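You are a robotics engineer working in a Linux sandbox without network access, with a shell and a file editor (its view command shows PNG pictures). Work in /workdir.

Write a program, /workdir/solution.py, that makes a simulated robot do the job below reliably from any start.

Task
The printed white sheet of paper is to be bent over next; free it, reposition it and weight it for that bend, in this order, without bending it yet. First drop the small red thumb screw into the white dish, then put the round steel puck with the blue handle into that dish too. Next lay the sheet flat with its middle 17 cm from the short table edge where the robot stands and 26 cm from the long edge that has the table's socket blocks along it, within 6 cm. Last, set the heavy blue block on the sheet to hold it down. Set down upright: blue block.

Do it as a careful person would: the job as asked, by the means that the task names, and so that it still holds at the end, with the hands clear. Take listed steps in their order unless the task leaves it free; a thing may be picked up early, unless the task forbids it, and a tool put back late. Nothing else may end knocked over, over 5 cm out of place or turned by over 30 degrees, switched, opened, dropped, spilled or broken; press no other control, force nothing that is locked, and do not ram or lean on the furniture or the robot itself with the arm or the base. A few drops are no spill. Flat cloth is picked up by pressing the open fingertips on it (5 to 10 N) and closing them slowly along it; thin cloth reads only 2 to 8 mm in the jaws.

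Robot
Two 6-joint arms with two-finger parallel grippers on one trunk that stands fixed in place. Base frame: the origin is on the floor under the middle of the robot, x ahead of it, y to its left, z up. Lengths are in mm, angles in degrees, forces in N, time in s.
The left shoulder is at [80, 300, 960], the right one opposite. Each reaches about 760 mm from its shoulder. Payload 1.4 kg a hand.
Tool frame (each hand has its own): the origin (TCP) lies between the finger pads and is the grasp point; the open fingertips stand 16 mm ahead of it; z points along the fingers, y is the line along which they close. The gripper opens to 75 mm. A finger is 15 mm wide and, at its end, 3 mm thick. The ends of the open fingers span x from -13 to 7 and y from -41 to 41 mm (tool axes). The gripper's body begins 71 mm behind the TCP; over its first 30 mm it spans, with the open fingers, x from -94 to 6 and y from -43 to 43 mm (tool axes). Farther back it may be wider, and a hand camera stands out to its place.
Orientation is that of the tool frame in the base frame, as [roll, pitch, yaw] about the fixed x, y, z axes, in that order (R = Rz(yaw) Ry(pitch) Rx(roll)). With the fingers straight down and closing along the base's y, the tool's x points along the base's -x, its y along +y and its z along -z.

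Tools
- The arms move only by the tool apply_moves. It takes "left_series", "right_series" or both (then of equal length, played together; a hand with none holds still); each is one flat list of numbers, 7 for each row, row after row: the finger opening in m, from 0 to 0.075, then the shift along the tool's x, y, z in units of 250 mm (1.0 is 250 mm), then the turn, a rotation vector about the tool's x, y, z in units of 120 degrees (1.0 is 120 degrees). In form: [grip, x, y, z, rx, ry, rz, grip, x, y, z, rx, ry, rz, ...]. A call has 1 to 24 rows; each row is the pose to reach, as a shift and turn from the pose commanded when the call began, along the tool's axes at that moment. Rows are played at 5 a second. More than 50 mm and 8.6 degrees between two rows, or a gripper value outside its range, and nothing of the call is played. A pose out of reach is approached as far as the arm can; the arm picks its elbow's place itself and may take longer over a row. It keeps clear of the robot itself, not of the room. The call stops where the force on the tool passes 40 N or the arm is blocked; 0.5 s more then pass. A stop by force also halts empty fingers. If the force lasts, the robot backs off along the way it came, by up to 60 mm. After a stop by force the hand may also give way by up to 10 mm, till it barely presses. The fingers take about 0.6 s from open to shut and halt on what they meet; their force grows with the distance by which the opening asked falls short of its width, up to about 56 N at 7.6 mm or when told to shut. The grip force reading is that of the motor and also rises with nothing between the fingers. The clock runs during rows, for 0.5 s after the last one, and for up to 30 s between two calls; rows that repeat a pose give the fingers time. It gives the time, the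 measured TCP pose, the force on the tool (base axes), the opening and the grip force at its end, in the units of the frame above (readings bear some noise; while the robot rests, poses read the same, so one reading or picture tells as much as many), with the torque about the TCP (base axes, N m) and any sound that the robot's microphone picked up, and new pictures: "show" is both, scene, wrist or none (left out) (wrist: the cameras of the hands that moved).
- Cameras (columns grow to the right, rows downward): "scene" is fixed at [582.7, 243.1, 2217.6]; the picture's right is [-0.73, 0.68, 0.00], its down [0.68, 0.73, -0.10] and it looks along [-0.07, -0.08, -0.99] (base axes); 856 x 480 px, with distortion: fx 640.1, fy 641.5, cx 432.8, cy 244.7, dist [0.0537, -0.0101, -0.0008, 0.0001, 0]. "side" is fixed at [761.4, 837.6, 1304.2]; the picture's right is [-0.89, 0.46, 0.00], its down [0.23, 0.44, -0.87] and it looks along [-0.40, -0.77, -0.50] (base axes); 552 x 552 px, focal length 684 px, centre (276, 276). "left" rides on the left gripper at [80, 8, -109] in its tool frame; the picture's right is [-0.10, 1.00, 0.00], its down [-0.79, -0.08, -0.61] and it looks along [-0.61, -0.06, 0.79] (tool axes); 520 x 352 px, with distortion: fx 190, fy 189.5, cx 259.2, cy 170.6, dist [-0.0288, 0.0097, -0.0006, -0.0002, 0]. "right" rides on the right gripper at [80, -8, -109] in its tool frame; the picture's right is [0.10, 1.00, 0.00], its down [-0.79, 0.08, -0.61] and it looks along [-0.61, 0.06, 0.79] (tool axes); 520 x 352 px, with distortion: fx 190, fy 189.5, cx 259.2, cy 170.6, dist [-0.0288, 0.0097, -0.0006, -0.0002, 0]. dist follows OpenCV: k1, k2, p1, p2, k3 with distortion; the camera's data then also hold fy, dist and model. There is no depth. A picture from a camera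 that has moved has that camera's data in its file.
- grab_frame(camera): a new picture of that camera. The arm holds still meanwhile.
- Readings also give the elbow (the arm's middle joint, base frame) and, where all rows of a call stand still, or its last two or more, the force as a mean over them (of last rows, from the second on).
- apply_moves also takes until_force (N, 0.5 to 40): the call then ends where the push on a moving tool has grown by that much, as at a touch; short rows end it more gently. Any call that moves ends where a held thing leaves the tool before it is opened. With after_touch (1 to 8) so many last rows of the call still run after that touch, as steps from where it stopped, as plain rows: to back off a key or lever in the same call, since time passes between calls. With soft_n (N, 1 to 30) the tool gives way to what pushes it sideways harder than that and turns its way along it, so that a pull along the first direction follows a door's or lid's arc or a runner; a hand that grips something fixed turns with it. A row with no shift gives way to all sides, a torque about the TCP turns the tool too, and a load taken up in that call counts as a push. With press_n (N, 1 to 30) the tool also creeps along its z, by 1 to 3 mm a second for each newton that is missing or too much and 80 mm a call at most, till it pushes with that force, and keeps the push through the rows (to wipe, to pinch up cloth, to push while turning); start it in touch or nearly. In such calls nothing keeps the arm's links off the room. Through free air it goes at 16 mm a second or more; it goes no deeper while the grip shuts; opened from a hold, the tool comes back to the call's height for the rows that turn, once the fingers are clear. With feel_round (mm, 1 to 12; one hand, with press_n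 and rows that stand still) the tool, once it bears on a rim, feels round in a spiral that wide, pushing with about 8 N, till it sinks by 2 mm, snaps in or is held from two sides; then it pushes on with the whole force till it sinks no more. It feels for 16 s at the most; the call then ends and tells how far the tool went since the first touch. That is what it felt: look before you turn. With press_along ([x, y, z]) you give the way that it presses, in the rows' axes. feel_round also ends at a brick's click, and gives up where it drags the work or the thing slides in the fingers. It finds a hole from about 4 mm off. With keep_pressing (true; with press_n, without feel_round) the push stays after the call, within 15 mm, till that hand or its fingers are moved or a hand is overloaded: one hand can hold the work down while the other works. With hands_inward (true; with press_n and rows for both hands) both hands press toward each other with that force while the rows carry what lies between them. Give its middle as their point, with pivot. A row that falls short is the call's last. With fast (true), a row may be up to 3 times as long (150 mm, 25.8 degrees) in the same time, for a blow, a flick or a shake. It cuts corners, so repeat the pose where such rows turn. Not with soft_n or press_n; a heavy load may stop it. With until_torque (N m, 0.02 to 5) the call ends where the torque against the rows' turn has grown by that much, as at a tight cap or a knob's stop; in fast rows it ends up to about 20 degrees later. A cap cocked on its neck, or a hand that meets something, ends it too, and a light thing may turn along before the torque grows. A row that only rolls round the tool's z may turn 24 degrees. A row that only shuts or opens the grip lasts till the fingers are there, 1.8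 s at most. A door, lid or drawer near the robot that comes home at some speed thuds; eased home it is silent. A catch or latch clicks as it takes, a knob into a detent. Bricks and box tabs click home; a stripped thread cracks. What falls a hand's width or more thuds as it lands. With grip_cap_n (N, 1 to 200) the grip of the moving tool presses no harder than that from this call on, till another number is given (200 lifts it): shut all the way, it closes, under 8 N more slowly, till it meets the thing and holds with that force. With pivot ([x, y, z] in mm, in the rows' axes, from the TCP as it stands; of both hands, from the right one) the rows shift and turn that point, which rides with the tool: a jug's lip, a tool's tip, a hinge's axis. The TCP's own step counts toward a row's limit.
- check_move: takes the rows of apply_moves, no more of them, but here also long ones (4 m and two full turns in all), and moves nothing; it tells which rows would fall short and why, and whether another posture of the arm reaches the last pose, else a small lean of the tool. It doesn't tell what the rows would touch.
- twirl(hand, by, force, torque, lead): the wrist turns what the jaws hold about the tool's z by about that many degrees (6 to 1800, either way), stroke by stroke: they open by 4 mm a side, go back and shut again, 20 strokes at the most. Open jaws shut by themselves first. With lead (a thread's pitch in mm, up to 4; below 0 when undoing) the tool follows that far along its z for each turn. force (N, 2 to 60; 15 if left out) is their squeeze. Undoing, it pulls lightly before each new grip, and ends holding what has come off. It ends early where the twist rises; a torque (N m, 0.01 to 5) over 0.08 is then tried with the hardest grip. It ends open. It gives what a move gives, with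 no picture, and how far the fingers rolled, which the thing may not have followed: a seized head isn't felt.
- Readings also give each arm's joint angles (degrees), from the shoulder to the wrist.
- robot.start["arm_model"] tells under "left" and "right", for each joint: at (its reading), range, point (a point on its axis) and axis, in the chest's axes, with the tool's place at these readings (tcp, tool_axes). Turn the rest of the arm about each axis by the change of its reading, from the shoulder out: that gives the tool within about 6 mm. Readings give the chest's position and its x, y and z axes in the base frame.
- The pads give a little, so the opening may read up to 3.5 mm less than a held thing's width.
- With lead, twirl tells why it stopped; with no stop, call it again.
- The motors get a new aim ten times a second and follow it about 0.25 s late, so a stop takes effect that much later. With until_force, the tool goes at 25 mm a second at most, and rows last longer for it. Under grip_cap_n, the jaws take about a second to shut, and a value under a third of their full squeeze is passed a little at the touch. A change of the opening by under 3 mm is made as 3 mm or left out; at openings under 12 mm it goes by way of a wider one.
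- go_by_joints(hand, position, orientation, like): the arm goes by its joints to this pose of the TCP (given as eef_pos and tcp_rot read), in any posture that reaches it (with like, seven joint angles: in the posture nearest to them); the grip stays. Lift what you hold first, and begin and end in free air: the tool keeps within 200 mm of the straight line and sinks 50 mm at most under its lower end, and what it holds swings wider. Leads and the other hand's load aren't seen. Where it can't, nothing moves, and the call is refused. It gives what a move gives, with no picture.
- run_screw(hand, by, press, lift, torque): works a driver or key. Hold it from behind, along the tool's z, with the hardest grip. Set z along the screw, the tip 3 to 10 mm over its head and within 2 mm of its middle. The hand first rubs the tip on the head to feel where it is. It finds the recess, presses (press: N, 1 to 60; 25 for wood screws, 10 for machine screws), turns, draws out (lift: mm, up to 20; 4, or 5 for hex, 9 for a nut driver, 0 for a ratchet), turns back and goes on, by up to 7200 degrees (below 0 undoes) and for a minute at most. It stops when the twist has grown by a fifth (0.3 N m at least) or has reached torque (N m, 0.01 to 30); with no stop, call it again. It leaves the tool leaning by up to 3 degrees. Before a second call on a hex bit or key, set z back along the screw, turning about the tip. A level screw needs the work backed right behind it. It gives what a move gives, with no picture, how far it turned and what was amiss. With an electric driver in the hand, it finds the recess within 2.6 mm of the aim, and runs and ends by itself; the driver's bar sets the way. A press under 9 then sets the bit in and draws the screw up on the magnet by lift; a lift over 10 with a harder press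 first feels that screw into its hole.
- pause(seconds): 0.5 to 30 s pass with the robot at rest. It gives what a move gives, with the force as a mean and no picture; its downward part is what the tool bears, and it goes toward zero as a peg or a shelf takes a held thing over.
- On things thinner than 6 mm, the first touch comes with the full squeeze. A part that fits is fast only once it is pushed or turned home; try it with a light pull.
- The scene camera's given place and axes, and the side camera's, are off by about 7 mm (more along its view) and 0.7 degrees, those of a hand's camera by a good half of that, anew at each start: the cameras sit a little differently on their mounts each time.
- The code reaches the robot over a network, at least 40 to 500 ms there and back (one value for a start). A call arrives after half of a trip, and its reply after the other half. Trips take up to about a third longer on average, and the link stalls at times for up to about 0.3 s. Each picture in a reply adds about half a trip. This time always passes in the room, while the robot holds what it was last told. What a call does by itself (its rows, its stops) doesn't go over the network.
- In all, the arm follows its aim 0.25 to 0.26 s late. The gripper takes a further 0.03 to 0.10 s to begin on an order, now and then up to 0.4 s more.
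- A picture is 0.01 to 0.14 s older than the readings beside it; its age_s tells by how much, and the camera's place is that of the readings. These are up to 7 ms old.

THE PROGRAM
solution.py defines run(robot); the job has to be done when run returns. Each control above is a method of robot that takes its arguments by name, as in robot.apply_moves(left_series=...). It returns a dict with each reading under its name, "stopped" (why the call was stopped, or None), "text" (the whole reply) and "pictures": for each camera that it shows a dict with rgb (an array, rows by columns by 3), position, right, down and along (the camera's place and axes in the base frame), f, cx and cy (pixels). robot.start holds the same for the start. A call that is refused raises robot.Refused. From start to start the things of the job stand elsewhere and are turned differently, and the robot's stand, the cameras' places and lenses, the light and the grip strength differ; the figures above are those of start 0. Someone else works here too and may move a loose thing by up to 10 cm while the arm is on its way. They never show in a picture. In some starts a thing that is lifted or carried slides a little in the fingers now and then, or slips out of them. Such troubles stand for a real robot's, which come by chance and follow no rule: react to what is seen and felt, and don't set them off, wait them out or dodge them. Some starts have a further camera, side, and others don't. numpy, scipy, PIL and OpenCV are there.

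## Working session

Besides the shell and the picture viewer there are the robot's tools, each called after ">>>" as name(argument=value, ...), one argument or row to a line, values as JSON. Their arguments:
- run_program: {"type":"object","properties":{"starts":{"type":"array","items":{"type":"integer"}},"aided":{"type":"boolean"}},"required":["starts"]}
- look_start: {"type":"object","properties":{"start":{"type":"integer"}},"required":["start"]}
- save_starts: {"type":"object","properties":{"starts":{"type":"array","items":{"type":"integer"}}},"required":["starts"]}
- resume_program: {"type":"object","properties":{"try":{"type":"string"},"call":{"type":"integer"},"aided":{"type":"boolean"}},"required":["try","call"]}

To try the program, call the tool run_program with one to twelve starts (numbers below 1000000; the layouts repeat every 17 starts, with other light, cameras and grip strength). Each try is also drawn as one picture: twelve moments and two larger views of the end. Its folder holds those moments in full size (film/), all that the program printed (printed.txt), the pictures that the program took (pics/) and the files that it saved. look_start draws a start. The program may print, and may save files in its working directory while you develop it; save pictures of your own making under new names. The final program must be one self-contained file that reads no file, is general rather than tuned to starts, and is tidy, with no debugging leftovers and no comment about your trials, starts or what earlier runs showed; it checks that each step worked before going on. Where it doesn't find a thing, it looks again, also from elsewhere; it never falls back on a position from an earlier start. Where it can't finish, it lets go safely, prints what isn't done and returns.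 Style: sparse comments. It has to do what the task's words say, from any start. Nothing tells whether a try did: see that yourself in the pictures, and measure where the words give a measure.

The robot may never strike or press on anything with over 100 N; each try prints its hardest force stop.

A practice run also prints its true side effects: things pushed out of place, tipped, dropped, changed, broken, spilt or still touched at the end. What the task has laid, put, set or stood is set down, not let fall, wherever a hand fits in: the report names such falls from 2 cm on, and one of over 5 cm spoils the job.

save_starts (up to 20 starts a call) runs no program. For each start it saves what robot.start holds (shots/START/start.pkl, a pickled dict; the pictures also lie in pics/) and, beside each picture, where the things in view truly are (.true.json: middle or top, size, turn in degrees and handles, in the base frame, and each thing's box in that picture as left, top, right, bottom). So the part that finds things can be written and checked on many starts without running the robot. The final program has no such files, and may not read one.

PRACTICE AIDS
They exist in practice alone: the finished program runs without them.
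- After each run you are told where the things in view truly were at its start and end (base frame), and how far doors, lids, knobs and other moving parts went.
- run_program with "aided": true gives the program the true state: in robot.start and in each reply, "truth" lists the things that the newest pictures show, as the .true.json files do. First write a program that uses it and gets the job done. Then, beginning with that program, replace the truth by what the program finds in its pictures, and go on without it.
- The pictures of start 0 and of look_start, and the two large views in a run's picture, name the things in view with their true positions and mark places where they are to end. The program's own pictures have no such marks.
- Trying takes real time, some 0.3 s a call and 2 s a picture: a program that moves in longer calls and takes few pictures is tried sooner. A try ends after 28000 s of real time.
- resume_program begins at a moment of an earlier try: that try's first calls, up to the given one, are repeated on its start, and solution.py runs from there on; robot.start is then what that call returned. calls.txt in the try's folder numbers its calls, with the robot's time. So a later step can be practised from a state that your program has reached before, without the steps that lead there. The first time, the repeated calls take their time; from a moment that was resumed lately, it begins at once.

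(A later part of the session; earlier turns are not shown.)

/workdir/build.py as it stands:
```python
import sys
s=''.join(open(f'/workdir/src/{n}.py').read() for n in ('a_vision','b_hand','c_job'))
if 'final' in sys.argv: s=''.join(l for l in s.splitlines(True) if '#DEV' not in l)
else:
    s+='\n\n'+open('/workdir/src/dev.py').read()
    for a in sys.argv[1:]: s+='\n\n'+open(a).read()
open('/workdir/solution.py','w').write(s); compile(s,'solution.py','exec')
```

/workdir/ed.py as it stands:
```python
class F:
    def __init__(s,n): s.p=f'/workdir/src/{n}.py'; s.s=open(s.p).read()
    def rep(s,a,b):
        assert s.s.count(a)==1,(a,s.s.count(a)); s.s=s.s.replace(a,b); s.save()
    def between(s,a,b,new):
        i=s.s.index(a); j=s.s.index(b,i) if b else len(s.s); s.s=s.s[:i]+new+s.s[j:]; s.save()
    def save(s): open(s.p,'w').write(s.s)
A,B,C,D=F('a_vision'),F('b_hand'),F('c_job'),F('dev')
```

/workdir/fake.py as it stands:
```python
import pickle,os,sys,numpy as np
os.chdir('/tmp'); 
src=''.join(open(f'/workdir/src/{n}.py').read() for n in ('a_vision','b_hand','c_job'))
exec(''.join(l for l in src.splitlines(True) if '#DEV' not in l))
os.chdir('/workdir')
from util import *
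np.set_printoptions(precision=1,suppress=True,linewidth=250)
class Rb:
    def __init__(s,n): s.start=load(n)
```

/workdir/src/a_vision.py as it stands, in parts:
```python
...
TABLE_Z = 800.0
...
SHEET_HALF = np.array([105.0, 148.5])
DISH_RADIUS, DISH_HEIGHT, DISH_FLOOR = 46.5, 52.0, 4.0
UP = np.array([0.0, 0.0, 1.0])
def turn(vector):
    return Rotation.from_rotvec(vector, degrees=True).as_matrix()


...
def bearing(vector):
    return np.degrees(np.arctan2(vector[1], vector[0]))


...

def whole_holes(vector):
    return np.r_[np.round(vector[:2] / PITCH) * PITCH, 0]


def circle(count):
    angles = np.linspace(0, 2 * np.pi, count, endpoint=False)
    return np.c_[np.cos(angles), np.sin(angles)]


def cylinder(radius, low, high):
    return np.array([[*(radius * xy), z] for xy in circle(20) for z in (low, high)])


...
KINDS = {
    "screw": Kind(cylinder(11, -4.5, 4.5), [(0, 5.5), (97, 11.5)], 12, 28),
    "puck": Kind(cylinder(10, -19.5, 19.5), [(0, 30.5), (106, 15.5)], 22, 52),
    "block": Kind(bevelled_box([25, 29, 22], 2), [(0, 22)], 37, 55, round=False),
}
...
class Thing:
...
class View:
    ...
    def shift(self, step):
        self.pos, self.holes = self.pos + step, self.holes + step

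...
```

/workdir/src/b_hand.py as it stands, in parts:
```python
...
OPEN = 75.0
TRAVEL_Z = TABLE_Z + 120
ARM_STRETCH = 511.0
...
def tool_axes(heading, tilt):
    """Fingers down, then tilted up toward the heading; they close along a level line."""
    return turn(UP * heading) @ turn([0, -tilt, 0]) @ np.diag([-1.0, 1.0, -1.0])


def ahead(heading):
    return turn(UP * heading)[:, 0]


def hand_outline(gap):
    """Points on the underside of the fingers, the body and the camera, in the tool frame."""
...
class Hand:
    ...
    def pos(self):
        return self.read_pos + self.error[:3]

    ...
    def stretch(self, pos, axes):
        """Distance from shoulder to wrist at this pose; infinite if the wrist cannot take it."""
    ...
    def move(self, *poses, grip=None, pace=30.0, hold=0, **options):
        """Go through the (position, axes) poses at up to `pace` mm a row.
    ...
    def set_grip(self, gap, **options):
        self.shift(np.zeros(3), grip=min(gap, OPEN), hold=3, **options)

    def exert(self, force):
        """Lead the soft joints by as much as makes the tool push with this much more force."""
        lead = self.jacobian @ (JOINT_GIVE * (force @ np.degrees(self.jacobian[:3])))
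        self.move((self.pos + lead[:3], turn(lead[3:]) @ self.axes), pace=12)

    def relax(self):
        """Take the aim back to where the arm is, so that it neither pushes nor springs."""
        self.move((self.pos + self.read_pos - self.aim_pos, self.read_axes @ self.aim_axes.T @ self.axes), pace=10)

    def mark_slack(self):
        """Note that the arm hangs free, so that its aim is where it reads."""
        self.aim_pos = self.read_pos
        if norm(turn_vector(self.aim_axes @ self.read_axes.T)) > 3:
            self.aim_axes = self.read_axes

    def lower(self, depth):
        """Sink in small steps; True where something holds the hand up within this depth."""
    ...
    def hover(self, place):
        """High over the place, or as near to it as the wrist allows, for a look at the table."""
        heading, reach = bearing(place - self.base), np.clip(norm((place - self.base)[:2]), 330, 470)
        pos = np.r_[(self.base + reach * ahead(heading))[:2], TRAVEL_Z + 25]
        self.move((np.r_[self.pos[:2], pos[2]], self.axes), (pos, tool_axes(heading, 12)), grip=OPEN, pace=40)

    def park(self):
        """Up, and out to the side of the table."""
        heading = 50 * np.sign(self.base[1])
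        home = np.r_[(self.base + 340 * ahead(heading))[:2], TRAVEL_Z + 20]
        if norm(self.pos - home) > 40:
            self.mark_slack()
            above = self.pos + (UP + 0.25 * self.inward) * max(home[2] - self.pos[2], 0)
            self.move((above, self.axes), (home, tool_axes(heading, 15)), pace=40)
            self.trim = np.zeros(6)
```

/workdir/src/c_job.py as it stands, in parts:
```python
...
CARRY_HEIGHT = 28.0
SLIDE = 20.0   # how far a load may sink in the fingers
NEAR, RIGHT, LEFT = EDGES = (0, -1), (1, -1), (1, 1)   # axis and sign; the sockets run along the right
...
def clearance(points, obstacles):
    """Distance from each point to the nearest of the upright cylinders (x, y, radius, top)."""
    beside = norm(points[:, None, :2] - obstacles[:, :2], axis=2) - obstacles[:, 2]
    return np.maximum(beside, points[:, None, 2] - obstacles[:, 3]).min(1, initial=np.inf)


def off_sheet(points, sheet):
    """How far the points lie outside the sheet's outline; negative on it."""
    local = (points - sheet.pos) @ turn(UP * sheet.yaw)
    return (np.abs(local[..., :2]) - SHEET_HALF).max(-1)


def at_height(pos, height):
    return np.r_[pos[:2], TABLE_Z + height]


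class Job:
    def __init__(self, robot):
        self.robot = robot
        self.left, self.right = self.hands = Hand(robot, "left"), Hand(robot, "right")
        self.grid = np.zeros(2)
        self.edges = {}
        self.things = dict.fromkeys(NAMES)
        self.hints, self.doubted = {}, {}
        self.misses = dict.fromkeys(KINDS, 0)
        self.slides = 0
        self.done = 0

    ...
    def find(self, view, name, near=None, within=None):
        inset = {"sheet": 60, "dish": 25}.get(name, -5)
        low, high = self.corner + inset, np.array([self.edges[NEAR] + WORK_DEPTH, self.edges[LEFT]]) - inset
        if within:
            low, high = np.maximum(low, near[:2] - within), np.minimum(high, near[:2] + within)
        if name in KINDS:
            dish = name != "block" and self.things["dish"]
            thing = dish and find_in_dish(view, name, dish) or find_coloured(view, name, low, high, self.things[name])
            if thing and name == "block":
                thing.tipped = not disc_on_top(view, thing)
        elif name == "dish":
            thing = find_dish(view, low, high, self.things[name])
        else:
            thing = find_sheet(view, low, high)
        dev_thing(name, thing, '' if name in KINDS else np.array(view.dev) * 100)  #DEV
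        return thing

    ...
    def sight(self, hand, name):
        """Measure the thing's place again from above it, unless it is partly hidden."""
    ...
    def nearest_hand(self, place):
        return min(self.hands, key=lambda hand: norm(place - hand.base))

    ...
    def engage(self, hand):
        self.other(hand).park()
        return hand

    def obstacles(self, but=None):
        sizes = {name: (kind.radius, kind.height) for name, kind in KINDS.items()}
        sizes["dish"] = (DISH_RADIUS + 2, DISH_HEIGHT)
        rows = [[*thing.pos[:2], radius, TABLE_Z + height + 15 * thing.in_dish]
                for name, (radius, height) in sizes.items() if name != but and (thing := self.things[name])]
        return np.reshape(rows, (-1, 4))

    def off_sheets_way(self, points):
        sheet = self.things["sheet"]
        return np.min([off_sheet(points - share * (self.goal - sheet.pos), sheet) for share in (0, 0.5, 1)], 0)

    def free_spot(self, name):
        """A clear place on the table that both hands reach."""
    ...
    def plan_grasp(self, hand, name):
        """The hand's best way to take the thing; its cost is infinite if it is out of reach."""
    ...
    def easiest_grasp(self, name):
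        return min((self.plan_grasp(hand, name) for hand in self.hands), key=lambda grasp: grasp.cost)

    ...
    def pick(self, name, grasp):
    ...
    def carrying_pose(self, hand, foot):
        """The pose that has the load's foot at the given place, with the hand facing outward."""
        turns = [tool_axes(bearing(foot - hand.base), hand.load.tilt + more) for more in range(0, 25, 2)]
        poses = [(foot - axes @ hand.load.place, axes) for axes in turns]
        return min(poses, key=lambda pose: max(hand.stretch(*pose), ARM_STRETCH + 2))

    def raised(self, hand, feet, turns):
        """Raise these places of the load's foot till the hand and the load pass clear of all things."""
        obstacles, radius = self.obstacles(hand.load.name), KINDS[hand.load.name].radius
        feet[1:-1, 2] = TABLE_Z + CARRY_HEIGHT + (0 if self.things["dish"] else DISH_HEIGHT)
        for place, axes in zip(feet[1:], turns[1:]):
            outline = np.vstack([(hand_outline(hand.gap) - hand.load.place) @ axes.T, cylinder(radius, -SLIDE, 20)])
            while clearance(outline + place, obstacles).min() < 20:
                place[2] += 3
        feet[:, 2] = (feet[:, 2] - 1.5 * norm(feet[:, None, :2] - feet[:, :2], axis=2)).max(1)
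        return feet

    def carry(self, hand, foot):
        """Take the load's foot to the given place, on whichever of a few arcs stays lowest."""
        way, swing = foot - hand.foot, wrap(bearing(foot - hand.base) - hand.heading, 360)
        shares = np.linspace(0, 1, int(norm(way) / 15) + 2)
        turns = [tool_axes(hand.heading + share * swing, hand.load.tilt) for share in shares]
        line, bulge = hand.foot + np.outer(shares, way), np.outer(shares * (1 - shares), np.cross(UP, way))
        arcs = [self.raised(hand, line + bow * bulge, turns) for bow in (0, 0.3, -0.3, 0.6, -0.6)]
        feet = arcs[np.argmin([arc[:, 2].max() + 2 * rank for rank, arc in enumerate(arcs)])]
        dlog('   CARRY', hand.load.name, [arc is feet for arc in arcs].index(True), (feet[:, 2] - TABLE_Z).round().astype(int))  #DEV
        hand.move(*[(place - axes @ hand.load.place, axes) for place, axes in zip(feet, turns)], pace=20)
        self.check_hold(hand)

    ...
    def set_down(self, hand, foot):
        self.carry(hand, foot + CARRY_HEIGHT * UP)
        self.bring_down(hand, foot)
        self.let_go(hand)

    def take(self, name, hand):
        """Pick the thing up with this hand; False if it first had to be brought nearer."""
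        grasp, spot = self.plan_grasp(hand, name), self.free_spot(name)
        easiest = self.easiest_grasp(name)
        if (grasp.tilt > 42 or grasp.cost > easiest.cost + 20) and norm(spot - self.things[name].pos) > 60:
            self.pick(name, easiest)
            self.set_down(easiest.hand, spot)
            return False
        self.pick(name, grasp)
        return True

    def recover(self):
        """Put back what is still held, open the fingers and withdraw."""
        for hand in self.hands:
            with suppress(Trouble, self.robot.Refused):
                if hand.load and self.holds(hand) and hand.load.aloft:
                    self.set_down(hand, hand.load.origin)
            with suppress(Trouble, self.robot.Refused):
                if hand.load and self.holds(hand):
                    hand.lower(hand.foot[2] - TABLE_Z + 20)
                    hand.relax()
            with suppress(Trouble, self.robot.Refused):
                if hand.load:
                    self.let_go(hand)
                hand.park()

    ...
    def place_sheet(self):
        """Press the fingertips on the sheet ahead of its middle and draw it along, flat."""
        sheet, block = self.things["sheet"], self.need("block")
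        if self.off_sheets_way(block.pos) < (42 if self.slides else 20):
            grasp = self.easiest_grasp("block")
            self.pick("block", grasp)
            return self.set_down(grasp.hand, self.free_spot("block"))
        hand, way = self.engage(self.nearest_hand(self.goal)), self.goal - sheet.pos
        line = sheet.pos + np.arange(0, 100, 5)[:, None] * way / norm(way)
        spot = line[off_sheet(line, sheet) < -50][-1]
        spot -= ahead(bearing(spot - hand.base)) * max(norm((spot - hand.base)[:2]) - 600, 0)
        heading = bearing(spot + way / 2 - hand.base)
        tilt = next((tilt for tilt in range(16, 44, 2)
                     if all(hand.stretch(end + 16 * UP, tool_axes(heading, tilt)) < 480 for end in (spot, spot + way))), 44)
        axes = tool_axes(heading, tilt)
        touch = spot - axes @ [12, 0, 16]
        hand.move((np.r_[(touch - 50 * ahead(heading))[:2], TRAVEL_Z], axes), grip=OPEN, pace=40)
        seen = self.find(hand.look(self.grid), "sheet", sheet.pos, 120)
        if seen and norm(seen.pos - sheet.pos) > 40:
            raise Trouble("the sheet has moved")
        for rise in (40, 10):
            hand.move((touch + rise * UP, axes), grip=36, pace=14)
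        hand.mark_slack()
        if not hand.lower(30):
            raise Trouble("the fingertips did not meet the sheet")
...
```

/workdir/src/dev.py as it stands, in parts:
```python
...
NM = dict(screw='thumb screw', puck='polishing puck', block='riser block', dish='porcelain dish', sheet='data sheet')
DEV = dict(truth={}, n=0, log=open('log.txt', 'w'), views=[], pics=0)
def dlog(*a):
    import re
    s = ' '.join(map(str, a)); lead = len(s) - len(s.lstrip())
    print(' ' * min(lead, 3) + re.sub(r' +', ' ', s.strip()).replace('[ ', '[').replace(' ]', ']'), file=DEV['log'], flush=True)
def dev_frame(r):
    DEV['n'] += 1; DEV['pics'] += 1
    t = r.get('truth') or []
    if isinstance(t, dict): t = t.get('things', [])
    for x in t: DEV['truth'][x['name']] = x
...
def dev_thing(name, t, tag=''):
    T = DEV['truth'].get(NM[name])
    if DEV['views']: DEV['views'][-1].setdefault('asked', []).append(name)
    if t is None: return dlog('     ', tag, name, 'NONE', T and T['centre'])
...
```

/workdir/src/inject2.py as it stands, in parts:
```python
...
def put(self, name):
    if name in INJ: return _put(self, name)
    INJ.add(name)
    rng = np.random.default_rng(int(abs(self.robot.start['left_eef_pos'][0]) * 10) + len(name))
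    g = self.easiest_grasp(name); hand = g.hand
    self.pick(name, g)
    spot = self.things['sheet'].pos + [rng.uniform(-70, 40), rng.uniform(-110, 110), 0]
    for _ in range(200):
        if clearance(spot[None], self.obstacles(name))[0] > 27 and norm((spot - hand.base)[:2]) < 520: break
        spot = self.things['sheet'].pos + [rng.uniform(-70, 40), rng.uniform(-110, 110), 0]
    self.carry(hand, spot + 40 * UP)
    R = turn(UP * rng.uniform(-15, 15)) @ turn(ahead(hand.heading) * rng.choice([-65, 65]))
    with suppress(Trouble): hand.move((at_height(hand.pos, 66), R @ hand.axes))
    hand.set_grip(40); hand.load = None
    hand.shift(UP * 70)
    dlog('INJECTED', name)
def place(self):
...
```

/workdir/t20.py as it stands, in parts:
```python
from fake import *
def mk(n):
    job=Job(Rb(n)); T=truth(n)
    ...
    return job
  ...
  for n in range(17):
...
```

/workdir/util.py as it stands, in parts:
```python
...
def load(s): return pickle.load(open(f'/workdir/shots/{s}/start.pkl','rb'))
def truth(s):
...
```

```bash
cd /workdir && python3 - <<'E'
from ed import *
C.rep('''        self.hints, self.doubted = {}, {}
''','''        self.hints, self.doubted, self.shifted = {}, {}, set()
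''')
C.rep('''{"sheet": 60, "dish": 25}.get(name, -5)''','''60 if name == "sheet" else -5''')
C.between('''    def obstacles(self, but=None):''','''    def off_sheets_way''','''    def obstacles(self, *but):
        sizes = {name: (kind.radius, kind.height) for name, kind in KINDS.items()}
        sizes["dish"] = (DISH_RADIUS + 2, DISH_HEIGHT)
        rows = [[*thing.pos[:2], radius, TABLE_Z + height + 15 * thing.in_dish]
                for name, (radius, height) in sizes.items() if name not in but and (thing := self.things[name])]
        return np.reshape(rows, (-1, 4))

''')
C.between('''    def raised(self''','''    def carry(self''','''    def raised(self, hand, feet, turns):
        """Raise these places of the load's foot till hand and load pass clear of all things, and keep them in reach."""
        obstacles, radius = self.obstacles(hand.load.name), KINDS[hand.load.name].radius
        feet[1:-1, 2] = TABLE_Z + CARRY_HEIGHT + (0 if self.things["dish"] else DISH_HEIGHT)
        for place, axes in zip(feet[1:], turns[1:]):
            outline = np.vstack([(hand_outline(hand.gap) - hand.load.place) @ axes.T, cylinder(radius, -SLIDE, 20)])
            for _ in range(60):
                if clearance(outline + place, obstacles).min() < 20:
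                    place += 3 * UP
                elif ARM_STRETCH < hand.stretch(place - axes @ hand.load.place, axes) < np.inf:
                    place -= 3 * ahead(bearing(place - hand.base))
                else:
                    break
        feet[:, 2] = (feet[:, 2] - 1.5 * norm(feet[:, None, :2] - feet[:, :2], axis=2)).max(1)
        return feet

''')
C.between('''    def take(self''','''    def recover(self''','''    def put_aside(self, name):
        grasp = self.easiest_grasp(name)
        self.pick(name, grasp)
        self.set_down(grasp.hand, self.free_spot(name))

    def pinch_dish(self, away):
        """Take hold of the rim, on the side that lies more in this direction."""
        dish = self.things["dish"]
        hand = self.engage(self.nearest_hand(dish.pos))
        heading = bearing(dish.pos - hand.base)
        axes = tool_axes(heading, 28)
        hand.move((at_height(dish.pos - 50 * ahead(heading), TRAVEL_HEIGHT), axes), grip=OPEN, pace=40)
        rim = self.sight(hand, "dish").pos + np.copysign(DISH_RADIUS - 3, axes[:, 1] @ away) * axes[:, 1]
        for rise in (45, 22, 0, 0):
            hand.move((rim + rise * UP, axes), grip=28, pace=14)
        hand.mark_slack()
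        hand.set_grip(0, grip_cap_n=8)
        dev_frame(self.robot.grab_frame(camera=hand.side)); dev_thing("dish", dish, 'PINCHED')  #DEV
        return hand

    def shift_dish(self):
        """Slide the dish a little way toward where it has the most room."""
        start = at_height(self.things["dish"].pos, 0)
        ways = np.c_[circle(24) * DISH_SHIFT, np.zeros(24)]
        obstacles = self.obstacles("dish", *(name for name, thing in self.things.items() if thing and thing.in_dish))
        room = np.minimum(clearance(start + ways, obstacles), (start + ways)[:, 0] - self.edges[NEAR] + 25)
        way = ways[room.argmax()]
        self.pinch_dish(way).shift(way, pace=8)

    def make_room(self, name):
        """Move the thing's nearest neighbour away; False if that one has been moved already."""
        others = [other for other in ("dish", "puck", "block")
                  if other != name and self.things[other] and not self.things[other].in_dish]
        neighbour = min(others, key=lambda other: norm((self.things[other].pos - self.things[name].pos)[:2]))
        if neighbour in self.shifted:
            return False
        dlog('MAKE ROOM', name, neighbour)  #DEV
        if neighbour == "dish":
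            self.shift_dish()
        else:
            self.put_aside(neighbour)
        self.shifted.add(neighbour)
        return True

    def take(self, name, hand):
        """Pick the thing up with this hand; False if it first had to be freed or brought nearer."""
        grasp, easiest = self.plan_grasp(hand, name), self.easiest_grasp(name)
        dlog('   room %.0f %.0f' % (grasp.room, easiest.room))  #DEV
        if easiest.room < 5 and self.make_room(name):
            return False
        awkward = grasp.tilt > 42 or grasp.cost > easiest.cost + 20
        if awkward and norm(self.free_spot(name) - self.things[name].pos) > 60 or grasp.room < 5 <= easiest.room:
            self.put_aside(name)
            return False
        self.pick(name, grasp)
        return True

''')
C.rep('''            grasp = self.easiest_grasp("block")
            self.pick("block", grasp)
            return self.set_down(grasp.hand, self.free_spot("block"))
        hand, way = self.engage(self.nearest_hand(self.goal)), self.goal - sheet.pos
''','''            return self.put_aside("block")
        hand, way = self.engage(self.nearest_hand(self.goal)), self.goal - sheet.pos
        if off_sheet(self.things["dish"].pos, sheet) < DISH_FOOT:  # or it would ride along
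            self.pinch_dish(-way)
''')
C.rep('''np.r_[(touch - 50 * ahead(heading))[:2], TRAVEL_Z]''','''at_height(touch - 50 * ahead(heading), TRAVEL_HEIGHT)''')
C.rep('''SLIDE = 20.0 ''','''DISH_SHIFT = 34.0
SLIDE = 20.0 ''')
C.rep('''def at_height(pos, height):
    return np.r_[pos[:2], TABLE_Z + height]


''','')
A.rep('''def whole_holes(''','''def at_height(pos, height):
    return np.r_[pos[:2], TABLE_Z + height]


def whole_holes(''')
A.rep('DISH_RADIUS, DISH_HEIGHT, DISH_FLOOR = 46.5, 52.0, 4.0','DISH_RADIUS, DISH_FOOT, DISH_HEIGHT, DISH_FLOOR = 46.5, 26.0, 52.0, 4.0')
B.rep('TRAVEL_Z = TABLE_Z + 120','TRAVEL_HEIGHT = 120.0')
B.rep('330, 470)','330, 445)')
B.rep('np.r_[(self.base + reach * ahead(heading))[:2], TRAVEL_Z + 25]','at_height(self.base + reach * ahead(heading), TRAVEL_HEIGHT + 25)')
B.rep('np.r_[(self.base + 340 * ahead(heading))[:2], TRAVEL_Z + 20]','at_height(self.base + 340 * ahead(heading), TRAVEL_HEIGHT + 20)')
B.rep('''        """Up, and out to the side of the table."""''','''        """Open, up, and out to the side of the table."""''')
B.rep('''            self.mark_slack()
            above''','''            if not self.grip:
                self.relax()
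                self.set_grip(26)
            self.mark_slack()
            above''')
E
grep -n "TRAVEL_Z" src/*.py; python3 t20.py; python3 - <<'E'
import os; os.chdir('/workdir')
from t20 import *
for n in range(17):
    job=mk(n); T=truth(n); c=lambda k:np.array(T[NM[k]]['centre'],float)
    r=[round(job.easiest_grasp('block').room)]
    job.things['sheet']=Thing(c('sheet'),12)
    job.things['puck']=Thing(at_height(c('puck'),30)); r+=[round(job.easiest_grasp('puck').room),np.round(job.plan_grasp(job.left,'puck').room)]
    job.things['screw']=Thing(at_height(c('screw'),5)); r+=[round(job.easiest_grasp('screw').room),np.round(job.plan_grasp(job.left,'screw').room)]
    print(n,*r,'dish off sheet',off_sheet(job.things['dish'].pos,job.things['sheet']).round(),end=' | ')
E
```

```text
0 left 42 dish [439. 344.] block [635. 388.] spot [465.  60.] max 28.0 n>50 0 / 26 mind 196.0
1 left 24 dish [430. 302.] block [557. 285.] spot [465.  10.] max 28.0 n>50 0 / 21 mind 126.0
2 left 30 dish [434. 310.] block [627. 351.] spot [465.  10.] max 28.0 n>50 0 / 27 mind 157.0
3 left 24 dish [425. 219.] block [581. 303.] spot [465.  10.] max 28.0 n>50 0 / 23 mind 114.0
4 left 32 dish [463. 220.] block [636. 267.] spot [465.   0.] max 28.0 n>50 0 / 23 mind 120.0
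5 left 52 dish [493. 258.] block [713. 319.] spot [515.  10.] max 52.0 n>50 12 / 26 mind 206.0
6 left 30 dish [436. 301.] block [629. 291.] spot [465.   0.] max 28.0 n>50 0 / 24 mind 173.0
7 left 42 dish [487. 299.] block [668. 151.] spot [465.   0.] max 28.0 n>50 0 / 18 mind 227.0
8 left 28 dish [457. 314.] block [619. 357.] spot [465.  10.] max 28.0 n>50 0 / 27 mind 131.0
9 left 32 dish [484. 266.] block [625. 308.] spot [515.  10.] max 28.0 n>50 0 / 23 mind 118.0
10 left 24 dish [440. 204.] block [601. 199.] spot [465.   0.] max 28.0 n>50 0 / 18 mind 136.0
11 left 34 dish [567. 338.] block [669. 287.] spot [515.  10.] max 28.0 n>50 0 / 23 mind 114.0
12 left 24 dish [505. 337.] block [497. 205.] spot [465.  10.] max 28.0 n>50 0 / 15 mind 132.0
13 left 24 dish [436. 236.] block [584. 250.] spot [465.  10.] max 28.0 n>50 0 / 19 mind 126.0
14 left 22 dish [451. 286.] block [552. 341.] spot [465.  10.] max 28.0 n>50 0 / 24 mind 111.0
15 left 38 dish [466. 339.] block [637. 226.] spot [465.  10.] max 28.0 n>50 0 / 20 mind 204.0
16 left 40 dish [522. 242.] block [670. 297.] spot [465.  10.] max 37.0 n>50 0 / 25 mind 113.0
0 59 86 86.0 110 110.0 dish off sheet 162.0 | 1 22 55 55.0 32 32.0 dish off sheet 172.0 | 2 39 259 163.0 26 26.0 dish off sheet 179.0 | 3 51 197 112.0 37 37.0 dish off sheet 92.0 | 4 19 49 49.0 45 45.0 dish off sheet 134.0 | 5 54 298 inf 48 48.0 dish off sheet 126.0 | 6 24 185 185.0 76 76.0 dish off sheet 219.0 | 7 56 205 223.0 31 31.0 dish off sheet 206.0 | 8 20 101 101.0 81 108.0 dish off sheet 178.0 | 9 19 223 135.0 20 20.0 dish off sheet 136.0 | 10 22 251 inf 75 86.0 dish off sheet 123.0 | 11 15 334 301.0 50 58.0 dish off sheet 189.0 | 12 24 153 85.0 61 61.0 dish off sheet 190.0 | 13 22 270 151.0 54 54.0 dish off sheet 106.0 | 14 14 113 113.0 52 52.0 dish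 off sheet 152.0 | 15 75 52 52.0 19 19.0 dish off sheet 201.0 | 16 19 87 87.0 40 40.0 dish off sheet 94.0 | 
```

```bash
cd /workdir && python3 build.py && sed -n 80,86p runs/021_start61/calls.txt | cut -c1-120; sed -n 120,125p runs/021_start67/calls.txt | cut -c1-120
```

```text
80 135.9 s grab_frame
81 137.9 s apply_moves
82 140.4 s apply_moves
83 144.1 s apply_moves
84 144.3 s grab_frame
85 153.0 s apply_moves
86 153.2 s grab_frame
120 232.1 s apply_moves
121 232.5 s grab_frame
122 236.8 s apply_moves
123 237.2 s grab_frame
124 243.9 s apply_moves
125 244.3 s grab_frame
```

>>> resume_program(
  try="021_start61",
  call=83,
  aided=true,
)

```text
start 61: the program ran to its end; ended at 452 s after 172 calls; force stops 0; side effects: none; picture: runs/022_start61/film.png
truly, at the start (base frame, mm): thumb screw middle [479.0, -109.0, 814.0], turned 104.0 degrees; porcelain dish middle [440.0, 204.0, 826.0], turned 78.0 degrees; polishing puck middle [642.0, -124.0, 825.0], turned 122.0 degrees; data sheet middle [550.0, -50.0, 800.0], its own corners [[478.0, -217.0, 800.0], [684.0, -173.0, 800.0], [622.0, 117.0, 800.0], [416.0, 73.0, 800.0]], 100% lying open; riser block middle [601.0, 199.0, 827.0], turned 76.0 degrees
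truly, at the end (base frame, mm): thumb screw middle [450.0, 231.0, 820.0], turned 146.0 degrees; porcelain dish middle [432.0, 232.0, 826.0], turned 83.0 degrees; polishing puck middle [424.0, 233.0, 831.0], turned 71.0 degrees; data sheet middle [549.0, -241.0, 800.0], its own corners [[479.0, -409.0, 800.0], [684.0, -363.0, 800.0], [618.0, -73.0, 800.0], [413.0, -119.0, 800.0]], 100% lying open; riser block middle [546.0, -239.0, 828.0], turned 6.0 degrees
truly, parts that move: first detector console clear button slides from 0 (shut) to 3 (open) mm: -0 at the start, -0 to -0 on the way, -0 at the end; first detector console store button slides from 0 (shut) to 3 (open) mm: -0 at the start, -0 to -0 on the way, -0 at the end; first detector console power switch turns from -7 (shut) to 7 (open) degrees: -7 at the start, -7 to -7 on the way, -7 at the end; first detector console bias knob turns from 0 (shut) to 165 (open) degrees: 0 at the start, 0 to 0 on the way, 0 at the end; first detector console sensor knob turns from 0 (shut) to 165 (open) degrees: 0 at the start, 0 to 0 on the way, 0 at the end; first detector console lamp knob turns from 0 (shut) to 220 (open) degrees: 0 at the start, 0 to 0 on the way, 0 at the end
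Trouble: the puck is not seen where it was
Trouble: the puck is not seen where it was
The job is done.
```

>>> resume_program(
  try="021_start67",
  call=122,
  aided=true,
)

```text
start 67: the program ran to its end; ended at 383 s after 76 calls; force stops 0; side effects: none; picture: runs/023_start67/film.png
truly, at the start (base frame, mm): thumb screw middle [542.0, 95.0, 814.0], turned 149.0 degrees; porcelain dish middle [522.0, 242.0, 826.0], turned -171.0 degrees; polishing puck middle [661.0, 3.0, 825.0], turned 99.0 degrees; data sheet middle [550.0, 0.0, 800.0], its own corners [[478.0, -167.0, 800.0], [684.0, -123.0, 800.0], [622.0, 167.0, 801.0], [416.0, 123.0, 800.0]], 100% lying open; riser block middle [670.0, 297.0, 827.0], turned 91.0 degrees
truly, at the end (base frame, mm): thumb screw middle [537.0, 243.0, 818.0], turned 163.0 degrees; porcelain dish middle [520.0, 242.0, 826.0], turned -171.0 degrees; polishing puck middle [507.0, 243.0, 834.0], turned 114.0 degrees; data sheet middle [555.0, -191.0, 800.0], its own corners [[488.0, -360.0, 800.0], [692.0, -311.0, 800.0], [622.0, -22.0, 800.0], [418.0, -71.0, 800.0]], 100% lying open; riser block middle [555.0, -189.0, 828.0], turned 12.0 degrees
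truly, parts that move: first detector console clear button slides from 0 (shut) to 3 (open) mm: -0 at the start, -0 to -0 on the way, -0 at the end; first detector console power switch turns from -7 (shut) to 7 (open) degrees: -7 at the start, -7 to -7 on the way, -7 at the end; first detector console store button slides from 0 (shut) to 3 (open) mm: -0 at the start, -0 to -0 on the way, -0 at the end; first detector console lamp knob turns from 0 (shut) to 220 (open) degrees: 0 at the start, 0 to 0 on the way, 0 at the end; first detector console bias knob turns from 0 (shut) to 165 (open) degrees: 0 at the start, 0 to 0 on the way, 0 at the end
The job is done.
```

```bash
cd /workdir && awk '/MAKE ROOM/{c++} c>=1' runs/022_start61/log.txt | head -105 | cut -c1-190
```

```text
MAKE ROOM puck dish
10 l t169 dp [125.6 -347.7 -19.] pos [405.9 207.3 921.6] lag [0.5 2.5 -3.6] 0.9 tilt 27.6 Fz -0.8 g 75.0 el 111
11 look p6 (78, 133) OK err [0.5 -2.8 8.1 1.6 -4.5 0.5] innov [-0.1 0.9 1.6 0.4 -0.1 0.4] m 96
   [93.4 22.1] dish [446.4 204.7 851.] err [1.4 0.7] z [800. 852.] tilt 0
12 l t172 dp [51.3 38.7 -27.1] pos [454.3 246.3 897.4] lag [-2.1 -0.1 -2.2] 1.0 tilt 27.6 Fz 1.4 g 30.2 el 104
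13 l t173 dp [2.5 0.7 -24.4] pos [461.8 248. 877.] lag [3. 0.7 1.8] 0.6 tilt 28.6 Fz 1.9 g 27.2 el 106
14 l t175 dp [-5. -1. -26.] pos [456.7 248.5 850.6] lag [3. 2.2 1.3] 0.7 tilt 28.7 Fz 2.3 g 27.2 el 111
15 l t176 dp [0.1 -1.5 0.4] pos [454.1 247.1 846.4] lag [0.2 2.4 -2.9] 0.6 tilt 27.3 Fz -0.3 g 27.2 el 110
16 l t180 dp [0. 0. 0.] pos [456.7 244.3 849.6] lag [2.7 -2.8 3.2] 0.3 tilt 27.7 Fz 1.1 g 5.0 el 110
   PINCHED dish [445.2 204.8 851.] err [-3.8 3.8] z [799. 856.] tilt 3
18 l t182 dp [-9. 32.6 0.] pos [451.3 272.1 848.1] lag [6.6 -8.9 1.9] 1.1 tilt 27.9 Fz 0.9 g 5.2 el 112
19 l t183 dp [6.8 -8.8 1.9] pos [451.5 270.4 849.4] lag [-0.1 -1.7 1.4] 0.5 tilt 27.5 Fz 0.5 g 5.0 el 111
20 l t185 dp [0. 0. 0.] pos [451.7 270.3 849.6] lag [0.1 -1.8 1.6] 0.5 tilt 27.4 Fz 0.3 g 26.0 el 111
21 l t189 dp [-173. 290.3 90.4] pos [268.8 569.3 939.3] lag [0.7 -2.8 2.] 0.7 tilt 16.6 Fz -2.1 g 26.0 el 99
22 SCENE p8 451
   91.36698 sheet [551.3 -47.7 800.] yaw 12 err [0.3 1.3] z 0 tilt None
   [63.2 16.2] dish [444. 227.8 851.] err [0. -0.2] z [800. 852.] tilt 0
   screw [460.3 227.9 809.5] IN err [1.3 0.9] z [804. 832.] tilt 0
   puck [473.5 148.7 815.5] yaw 274 LYING mis 1.5 err [2.5 9.7] z [782. 852.] tilt 105
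   block [602.7 199.9 822.] yaw 78 mis 0.7 err [1.7 0.9] z [800. 855.] tilt 0 76.0
   room 8 20
PICK puck right 94.38038636449963 44 15.588744129026525
23 r t198 dp [174.2 562.4 -20.1] pos [455.1 -17. 920.9] lag [-0.9 -4.9 5.7] 0.2 tilt 46.5 Fz -1.4 g 74.8 el 88
24 r t200 dp [15.3 49.4 -1.8] pos [470.9 31.5 919.9] lag [-0.8 -5. 5.9] 0.3 tilt 48.2 Fz -1.4 g 74.8 el 70
25 look p9 (32, 115) OK err [3.9 -13. -9.7 -3.3 4.3 0.7] innov [0.4 -4.9 -0.9 -1.5 0.3 0.] m 97
   puck NONE [471.0, 139.0, 817.0]
TROUBLE the puck is not seen where it was
26 r t206 dp [-177.2 -539.2 21.] pos [303.2 -488.6 940.5] lag [6.8 2.7 -2.2] 1.3 tilt 15.3 Fz -1.1 g 74.8 el 112
27 r t207 dp [-15.4 -47.8 0.] pos [288.8 -534.7 942.1] lag [6.1 2.9 -0.9] 1.0 tilt 15.0 Fz -0.3 g 74.8 el 106
28 SCENE p10 451
   91.37173 sheet [551.3 -47.7 800.] yaw 12 err [0.3 1.3] z 0 tilt None
   [62.8 16.9] dish [444.1 227.8 851.] err [0.1 -0.2] z [800. 852.] tilt 0
   screw [460.3 227.9 809.5] IN err [1.3 0.9] z [804. 832.] tilt 0
   puck [473.6 148.6 815.5] yaw 275 LYING mis 1.4 err [2.6 9.6] z [782. 852.] tilt 105
   block [602.7 199.8 822.] yaw 78 mis 0.7 err [1.7 0.8] z [800. 855.] tilt 0 76.0
   room 8 20
PICK puck right 94.76961240958148 44 15.868271684630649
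29 r t216 dp [192.7 566.2 -22.9] pos [471.3 9.3 917.9] lag [0.6 -1.2 0.] 0.3 tilt 46.0 Fz -0.9 g 74.8 el 75
30 r t217 dp [8.2 24.8 -1.] pos [479.2 35.7 916.9] lag [0.1 0.7 -0.3] 0.1 tilt 47.1 Fz -2.0 g 74.8 el 64
31 look p11 (35, 119) OK err [4.2 -11.4 -12.3 -2.8 4.2 0.6] innov [0.7 -2.7 -3.7 -0.9 0.1 0.] m 97
   puck NONE [471.0, 139.0, 817.0]
   rise 92 miss [-25.8 -2. 18.2] plan 95 44 16
32 r t220 dp [-2.2 66.4 -36.2] pos [475.8 96.7 876.8] lag [-2.7 0. 1.2] 0.9 tilt 43.9 Fz -0.7 g 49.8 el 58
   p12 steer (93, 125) [-0.3 -0.7 -1.4] [inf inf inf] fill 0.00 vis 1.00
   rise 50 miss [-3.4 -2.5 1.] plan 95 44 16
34 r t222 dp [0.2 27.1 -26.4] pos [476.7 122.9 849.3] lag [-2.2 0.3 2.1] 1.1 tilt 43.9 Fz 0.2 g 49.8 el 54
   p13 steer (99, 140) [-2.1 0. -0.7] [inf inf inf] fill 0.00 vis 1.00
   rise 22 miss [-0.3 -1.1 -0.3] plan 95 44 16
36 r t224 dp [0.1 12.7 -14.6] pos [473.9 135.7 833.3] lag [-3.2 0.6 1.6] 1.0 tilt 43.6 Fz -0.6 g 49.8 el 52
   p14 steer (91, 125) [-1. 0.2 -0.3] [inf inf inf] fill 0.00 vis 1.00
   rise 7 miss [-0.4 -1.8 -0.9] plan 95 44 16
38 r t225 dp [1.3 5.7 -6.] pos [476. 140.4 826.5] lag [-1.4 -0.7 1.2] 0.8 tilt 43.8 Fz 0.7 g 49.8 el 49
   rise 0 miss [-1.3 1.7 0.5] plan 95 44 16
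39 r t228 dp [0. 0. 0.] pos [477.3 143.8 828.8] lag [1.1 3.4 2.6] 0.9 tilt 44.4 Fz 1.8 g 20.6 el 49
40 r t230 dp [6.5 8.7 20.] pos [480.6 147.2 830.7] lag [-2.2 -2.1 -15.1] 2.0 tilt 45.3 Fz -1.9 g 20.6 el 50
41 r t231 dp [-3.4 -3.4 26.1] pos [477.3 143.4 853.8] lag [-2. -2.4 -18.6] 2.2 tilt 44.4 Fz -2.1 g 20.6 el 45
   CARRY puck 0 [25 28 28 28 28 28 28 28 28 28 28]
42 r t234 dp [-11.3 -146.8 3.] pos [464.2 1.4 855.5] lag [-4.2 1.7 -16.3] 2.8 tilt 42.5 Fz -1.7 g 20.6 el 105
43 r t236 dp [1.4 -4.4 -16.7] pos [467.3 -1.4 845.1] lag [-2.7 2.6 -9.1] 1.9 tilt 45.1 Fz -0.4 g 20.6 el 110
44 r t237 dp [0. 0. -5.] pos [467.4 -1.6 843.8] lag [-2.7 2.3 -5.3] 1.4 tilt 45.5 Fz 1.3 g 20.6 el 110
45 r t238 dp [-0. 0.1 -5.] pos [467.5 -0.8 840.] lag [-2.4 3. -4.1] 1.2 tilt 45.4 Fz 0.4 g 20.6 el 110
46 r t239 dp [-0.1 -0.3 -5.] pos [468.4 -0.8 837.] lag [-1.4 3.2 -2.1] 1.0 tilt 45.4 Fz 0.4 g 20.6 el 110
47 r t240 dp [-0.6 -0.3 -5.] pos [467.2 -1.3 831.1] lag [-2. 3.1 -3.2] 1.1 tilt 45.0 Fz 2.7 g 20.6 el 110
48 r t242 dp [0. -0. -5.] pos [466.9 -1.8 826.4] lag [-2.3 2.8 -2.9] 1.4 tilt 44.8 Fz 2.3 g 20.6 el 111
49 r t243 dp [0.2 0.2 -5.] pos [469. 0.9 825.6] lag [-0.6 5.1 1.6] 0.6 tilt 46.1 Fz 2.0 g 20.6 el 111
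50 r t244 dp [-0.9 -1.1 -5.] pos [470.1 0.3 825.2] lag [1.4 5.5 6.2] 1.1 tilt 46.2 Fz 4.0 g 20.6 el 111
51 r t245 dp [1.4 5.5 6.2] pos [469.2 1.8 825.6] lag [-0.9 1.6 0.4] 0.5 tilt 46.2 Fz 1.5 g 20.6 el 111
   AT RELEASE puck [474. 5.3 797.] err [9. 8.3] z [789. 846.] tilt 102
53 r t247 dp [0. 0. 0.] pos [469.4 2. 825.9] lag [-0.7 1.8 0.7] 0.6 tilt 46.2 Fz 1.5 g 36.5 el 111
54 r t249 dp [-11.7 -8.4 68.8] pos [457.1 -7.4 880.2] lag [-1.3 0.9 -14.] 1.5 tilt 44.8 Fz -2.6 g 36.5 el 109
55 r t254 dp [-178.4 -553. 59.8] pos [290.2 -532.5 960.7] lag [9.4 3.4 11.7] 1.0 tilt 17.4 Fz -2.6 g 36.5 el 104
56 SCENE p16 454
   90.530174 sheet [554.2 -47.1 800.] yaw 12 err [1.2 1.9] z 0 tilt None
   [62.7 16.6] dish [444.2 227.8 851.] err [0.2 -0.2] z [800. 852.] tilt 0
   screw [460.3 227.9 809.5] IN err [1.3 0.9] z [804. 832.] tilt 0
   puck [480.6 -10. 815.5] yaw 44 LYING mis 1.6 err [7.6 7.] z [781. 853.] tilt 105
   block [602.7 199.8 822.] yaw 78 mis 0.7 err [1.7 0.8] z [800. 855.] tilt 0 76.0
   room 148 133
PICK puck left 34.21169940109497 40 23.626366541782517
57 r t259 dp [-14.5 -30.9 -26.4] pos [278.7 -560.3 943.9] lag [-1.5 -1.2 3.4] 0.8 tilt 15.5 Fz 0.9 g 36.5 el 103
58 l t263 dp [150.6 -624.5 -19.3] pos [428.4 -75. 920.] lag [1.5 4.3 -0.4] 1.2 tilt 37.6 Fz -0.3 g 75.0 el 25
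59 look p17 (50, 156) OK err [0.4 -17.7 12.7 -2.6 -5.3 -0.3] innov [2.8 -2.7 5.6 -1.3 -1.1 0.] m 96
   puck NONE [473.0, -17.0, 817.0]
TROUBLE the puck is not seen where it was
60 l t268 dp [-152.6 638.3 14.5] pos [269.2 580. 938.1] lag [-2.6 -6.1 1.5] 0.8 tilt 18.9 Fz -1.3 g 75.0 el 99
61 SCENE p18 455
   90.56337 sheet [554.2 -47.1 800.] yaw 12 err [1.2 1.9] z 0 tilt None
   [63.1 17.2] dish [444.1 227.8 851.] err [0.1 -0.2] z [800. 852.] tilt 0
   screw [460.3 227.9 809.5] IN err [1.3 0.9] z [804. 832.] tilt 0
   puck [480.6 -10. 815.5] yaw 44 LYING mis 1.6 err [7.6 7.] z [781. 853.] tilt 105
   block [603. 200. 822.] yaw 78 mis 0.7 err [2. 1.] z [800. 855.] tilt 0 76.0
   room 149 133
PICK puck left 34.211172739442205 40 23.562086244300513
62 l t276 dp [152.4 -645.3 -15.3] pos [426.5 -80.7 927.5] lag [-2.3 2.1 6.3] 0.7 tilt 37.8 Fz 1.2 g 75.0 el 20 ['left hand out of reach, approached as far as the arm can: row 19 (row 19: joi
63 look p19 (42, 153) OK err [1.7 -17.9 9.5 -2.4 -4.9 -0.4] innov [3.5 -2.1 0.4 -0.7 -0.3 -0.2] m 96
   puck NONE [473.0, -17.0, 817.0]
   rise 92 miss [-0.1 32.7 6.6] plan 34 40 24
64 l t279 dp [13.1 47.4 -50.8] pos [440.8 -35.5 864.5] lag [-4.7 0.4 -4.5] 1.1 tilt 39.8 Fz -0.9 g 51.2 el 47
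   p20 steer (79, 94) [-5.5 2.3 -4.6] [inf inf inf] fill 0.00 vis 1.00
   rise 50 miss [-15. -5.7 -10.1] plan 34 40 24
66 l t281 dp [7.7 -2.4 17.1] pos [443.9 -33. 870.] lag [-3.9 2.8 -12.1] 1.7 tilt 40.2 Fz -0.8 g 51.2 el 46
   p21 steer (86, 109) [-0.4 0.3 -0.7] [inf inf inf] fill 0.00 vis 1.00
   rise 50 miss [-3.4 -1.9 -7.2] plan 34 40 24
68 l t283 dp [17.4 9.4 -20.4] pos [461.6 -23.1 855.] lag [-3.3 2.3 -6.9] 1.0 tilt 40.8 Fz 1.3 g 51.2 el 50
   p22 steer (112, 131) [0.5 -0.2 0.6] [inf inf inf] fill 0.00 vis 1.00
```

```bash
cd /workdir && cat > src/inject3.py <<'E'
# practice only: crowd a thing against a neighbour, or stand the dish on the sheet
_put, _place, _adv = Job.put_in_dish, Job.place_sheet, Job.advance
INJ = {}
def setup(self):
    if not INJ:
        rng = INJ['rng'] = np.random.default_rng(int(abs(self.robot.start['left_eef_pos'][0]) * 10 + abs(self.robot.start['right_eef_pos'][1]) * 10))
        INJ['mode'] = [('screw', 'dish'), ('puck', 'dish'), ('screw', 'dish'), ('puck', 'dish'), ('screw', 'puck'), ('sheet', 'dish')][rng.integers(6)]
        print('MODE', INJ['mode'])
    return INJ['rng'], INJ['mode']
def put(self, name):
    rng, (what, by) = setup(self)
    if what != name or 'done' in INJ: return _put(self, name)
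    INJ['done'] = 1
    g = self.plan_grasp(self.left, name)
    if g.cost > 30 and by == 'dish':
        del INJ['done']; return self.put_aside(name)
    if by == 'puck': g = min(g, self.plan_grasp(self.right, name), key=lambda g: g.cost + norm(g.hand.base - self.things[by].pos))
    hand = g.hand
    self.pick(name, g)
    d = ahead(bearing(self.things[by].pos - hand.base) + rng.uniform(-110, -80))
    spot = at_height(self.things[by].pos + d * ({'screw': 80, 'puck': 90}[name] if by == 'dish' else 38), 0)
    self.carry(hand, spot + 30 * UP)
    hand.move(self.carrying_pose(hand, spot + 14 * UP))
    hand.lower(30); hand.relax(); hand.set_grip(hand.gap + 8); hand.load = None; hand.shift(70 * UP)
    if by == 'dish':
        self.pinch_dish(-d).shift(d * 36 + rng.uniform(-25, 25) * np.cross(UP, d), pace=8)
    dlog('INJECTED', name)
def place(self):
    rng, (what, by) = setup(self)
    if 'done' in INJ: return _place(self)
    INJ['done'] = 1
    dish, sheet = self.things['dish'], self.things['sheet']
    target = sheet.pos + turn(UP * sheet.yaw) @ [rng.uniform(-60, -30), rng.uniform(115, 150), 0]
    hand = self.pinch_dish(np.array([0, 1, 0]))
    hand.set_grip(0, grip_cap_n=30); hand.exert(4 * UP); hand.shift(22 * UP)
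    hand.shift((target - dish.pos) * [1, 1, 0], pace=10); hand.lower(50); hand.relax()
    dlog('INJECTED dish')
Job.put_in_dish, Job.place_sheet = put, place
Job.advance = lambda self: (lambda s: s if self.done < (3 if setup(self)[1][0] == 'sheet' else 2) else None)(_adv(self))
E
python3 build.py src/inject3.py; python3 - <<'E'
import os; os.chdir('/workdir')
from util import *
import numpy as np
M=[('screw', 'dish'), ('puck', 'dish'), ('screw', 'dish'), ('puck', 'dish'), ('screw', 'puck'), ('sheet', 'dish')]
for n in range(34):
    s=load(n); rng=np.random.default_rng(int(abs(s['left_eef_pos'][0]) * 10 + abs(s['right_eef_pos'][1]) * 10)); print(n,M[rng.integers(6)],end='; ')
E
```

```text
0 ('puck', 'dish'); 1 ('screw', 'dish'); 2 ('puck', 'dish'); 3 ('screw', 'puck'); 4 ('sheet', 'dish'); 5 ('puck', 'dish'); 6 ('screw', 'puck'); 7 ('screw', 'dish'); 8 ('puck', 'dish'); 9 ('screw', 'puck'); 10 ('puck', 'dish'); 11 ('screw', 'puck'); 12 ('sheet', 'dish'); 13 ('puck', 'dish'); 14 ('screw', 'dish'); 15 ('screw', 'puck'); 16 ('screw', 'dish'); 17 ('sheet', 'dish'); 18 ('screw', 'dish'); 19 ('puck', 'dish'); 20 ('screw', 'dish'); 21 ('puck', 'dish'); 22 ('screw', 'dish'); 23 ('puck', 'dish'); 24 ('puck', 'dish'); 25 ('puck', 'dish'); 26 ('screw', 'puck'); 27 ('screw', 'dish'); 28 ('puck', 'dish'); 29 ('screw', 'puck'); 30 ('puck', 'dish'); 31 ('puck', 'dish'); 32 ('screw', 'puck'); 33 ('screw', 'dish'); 
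```

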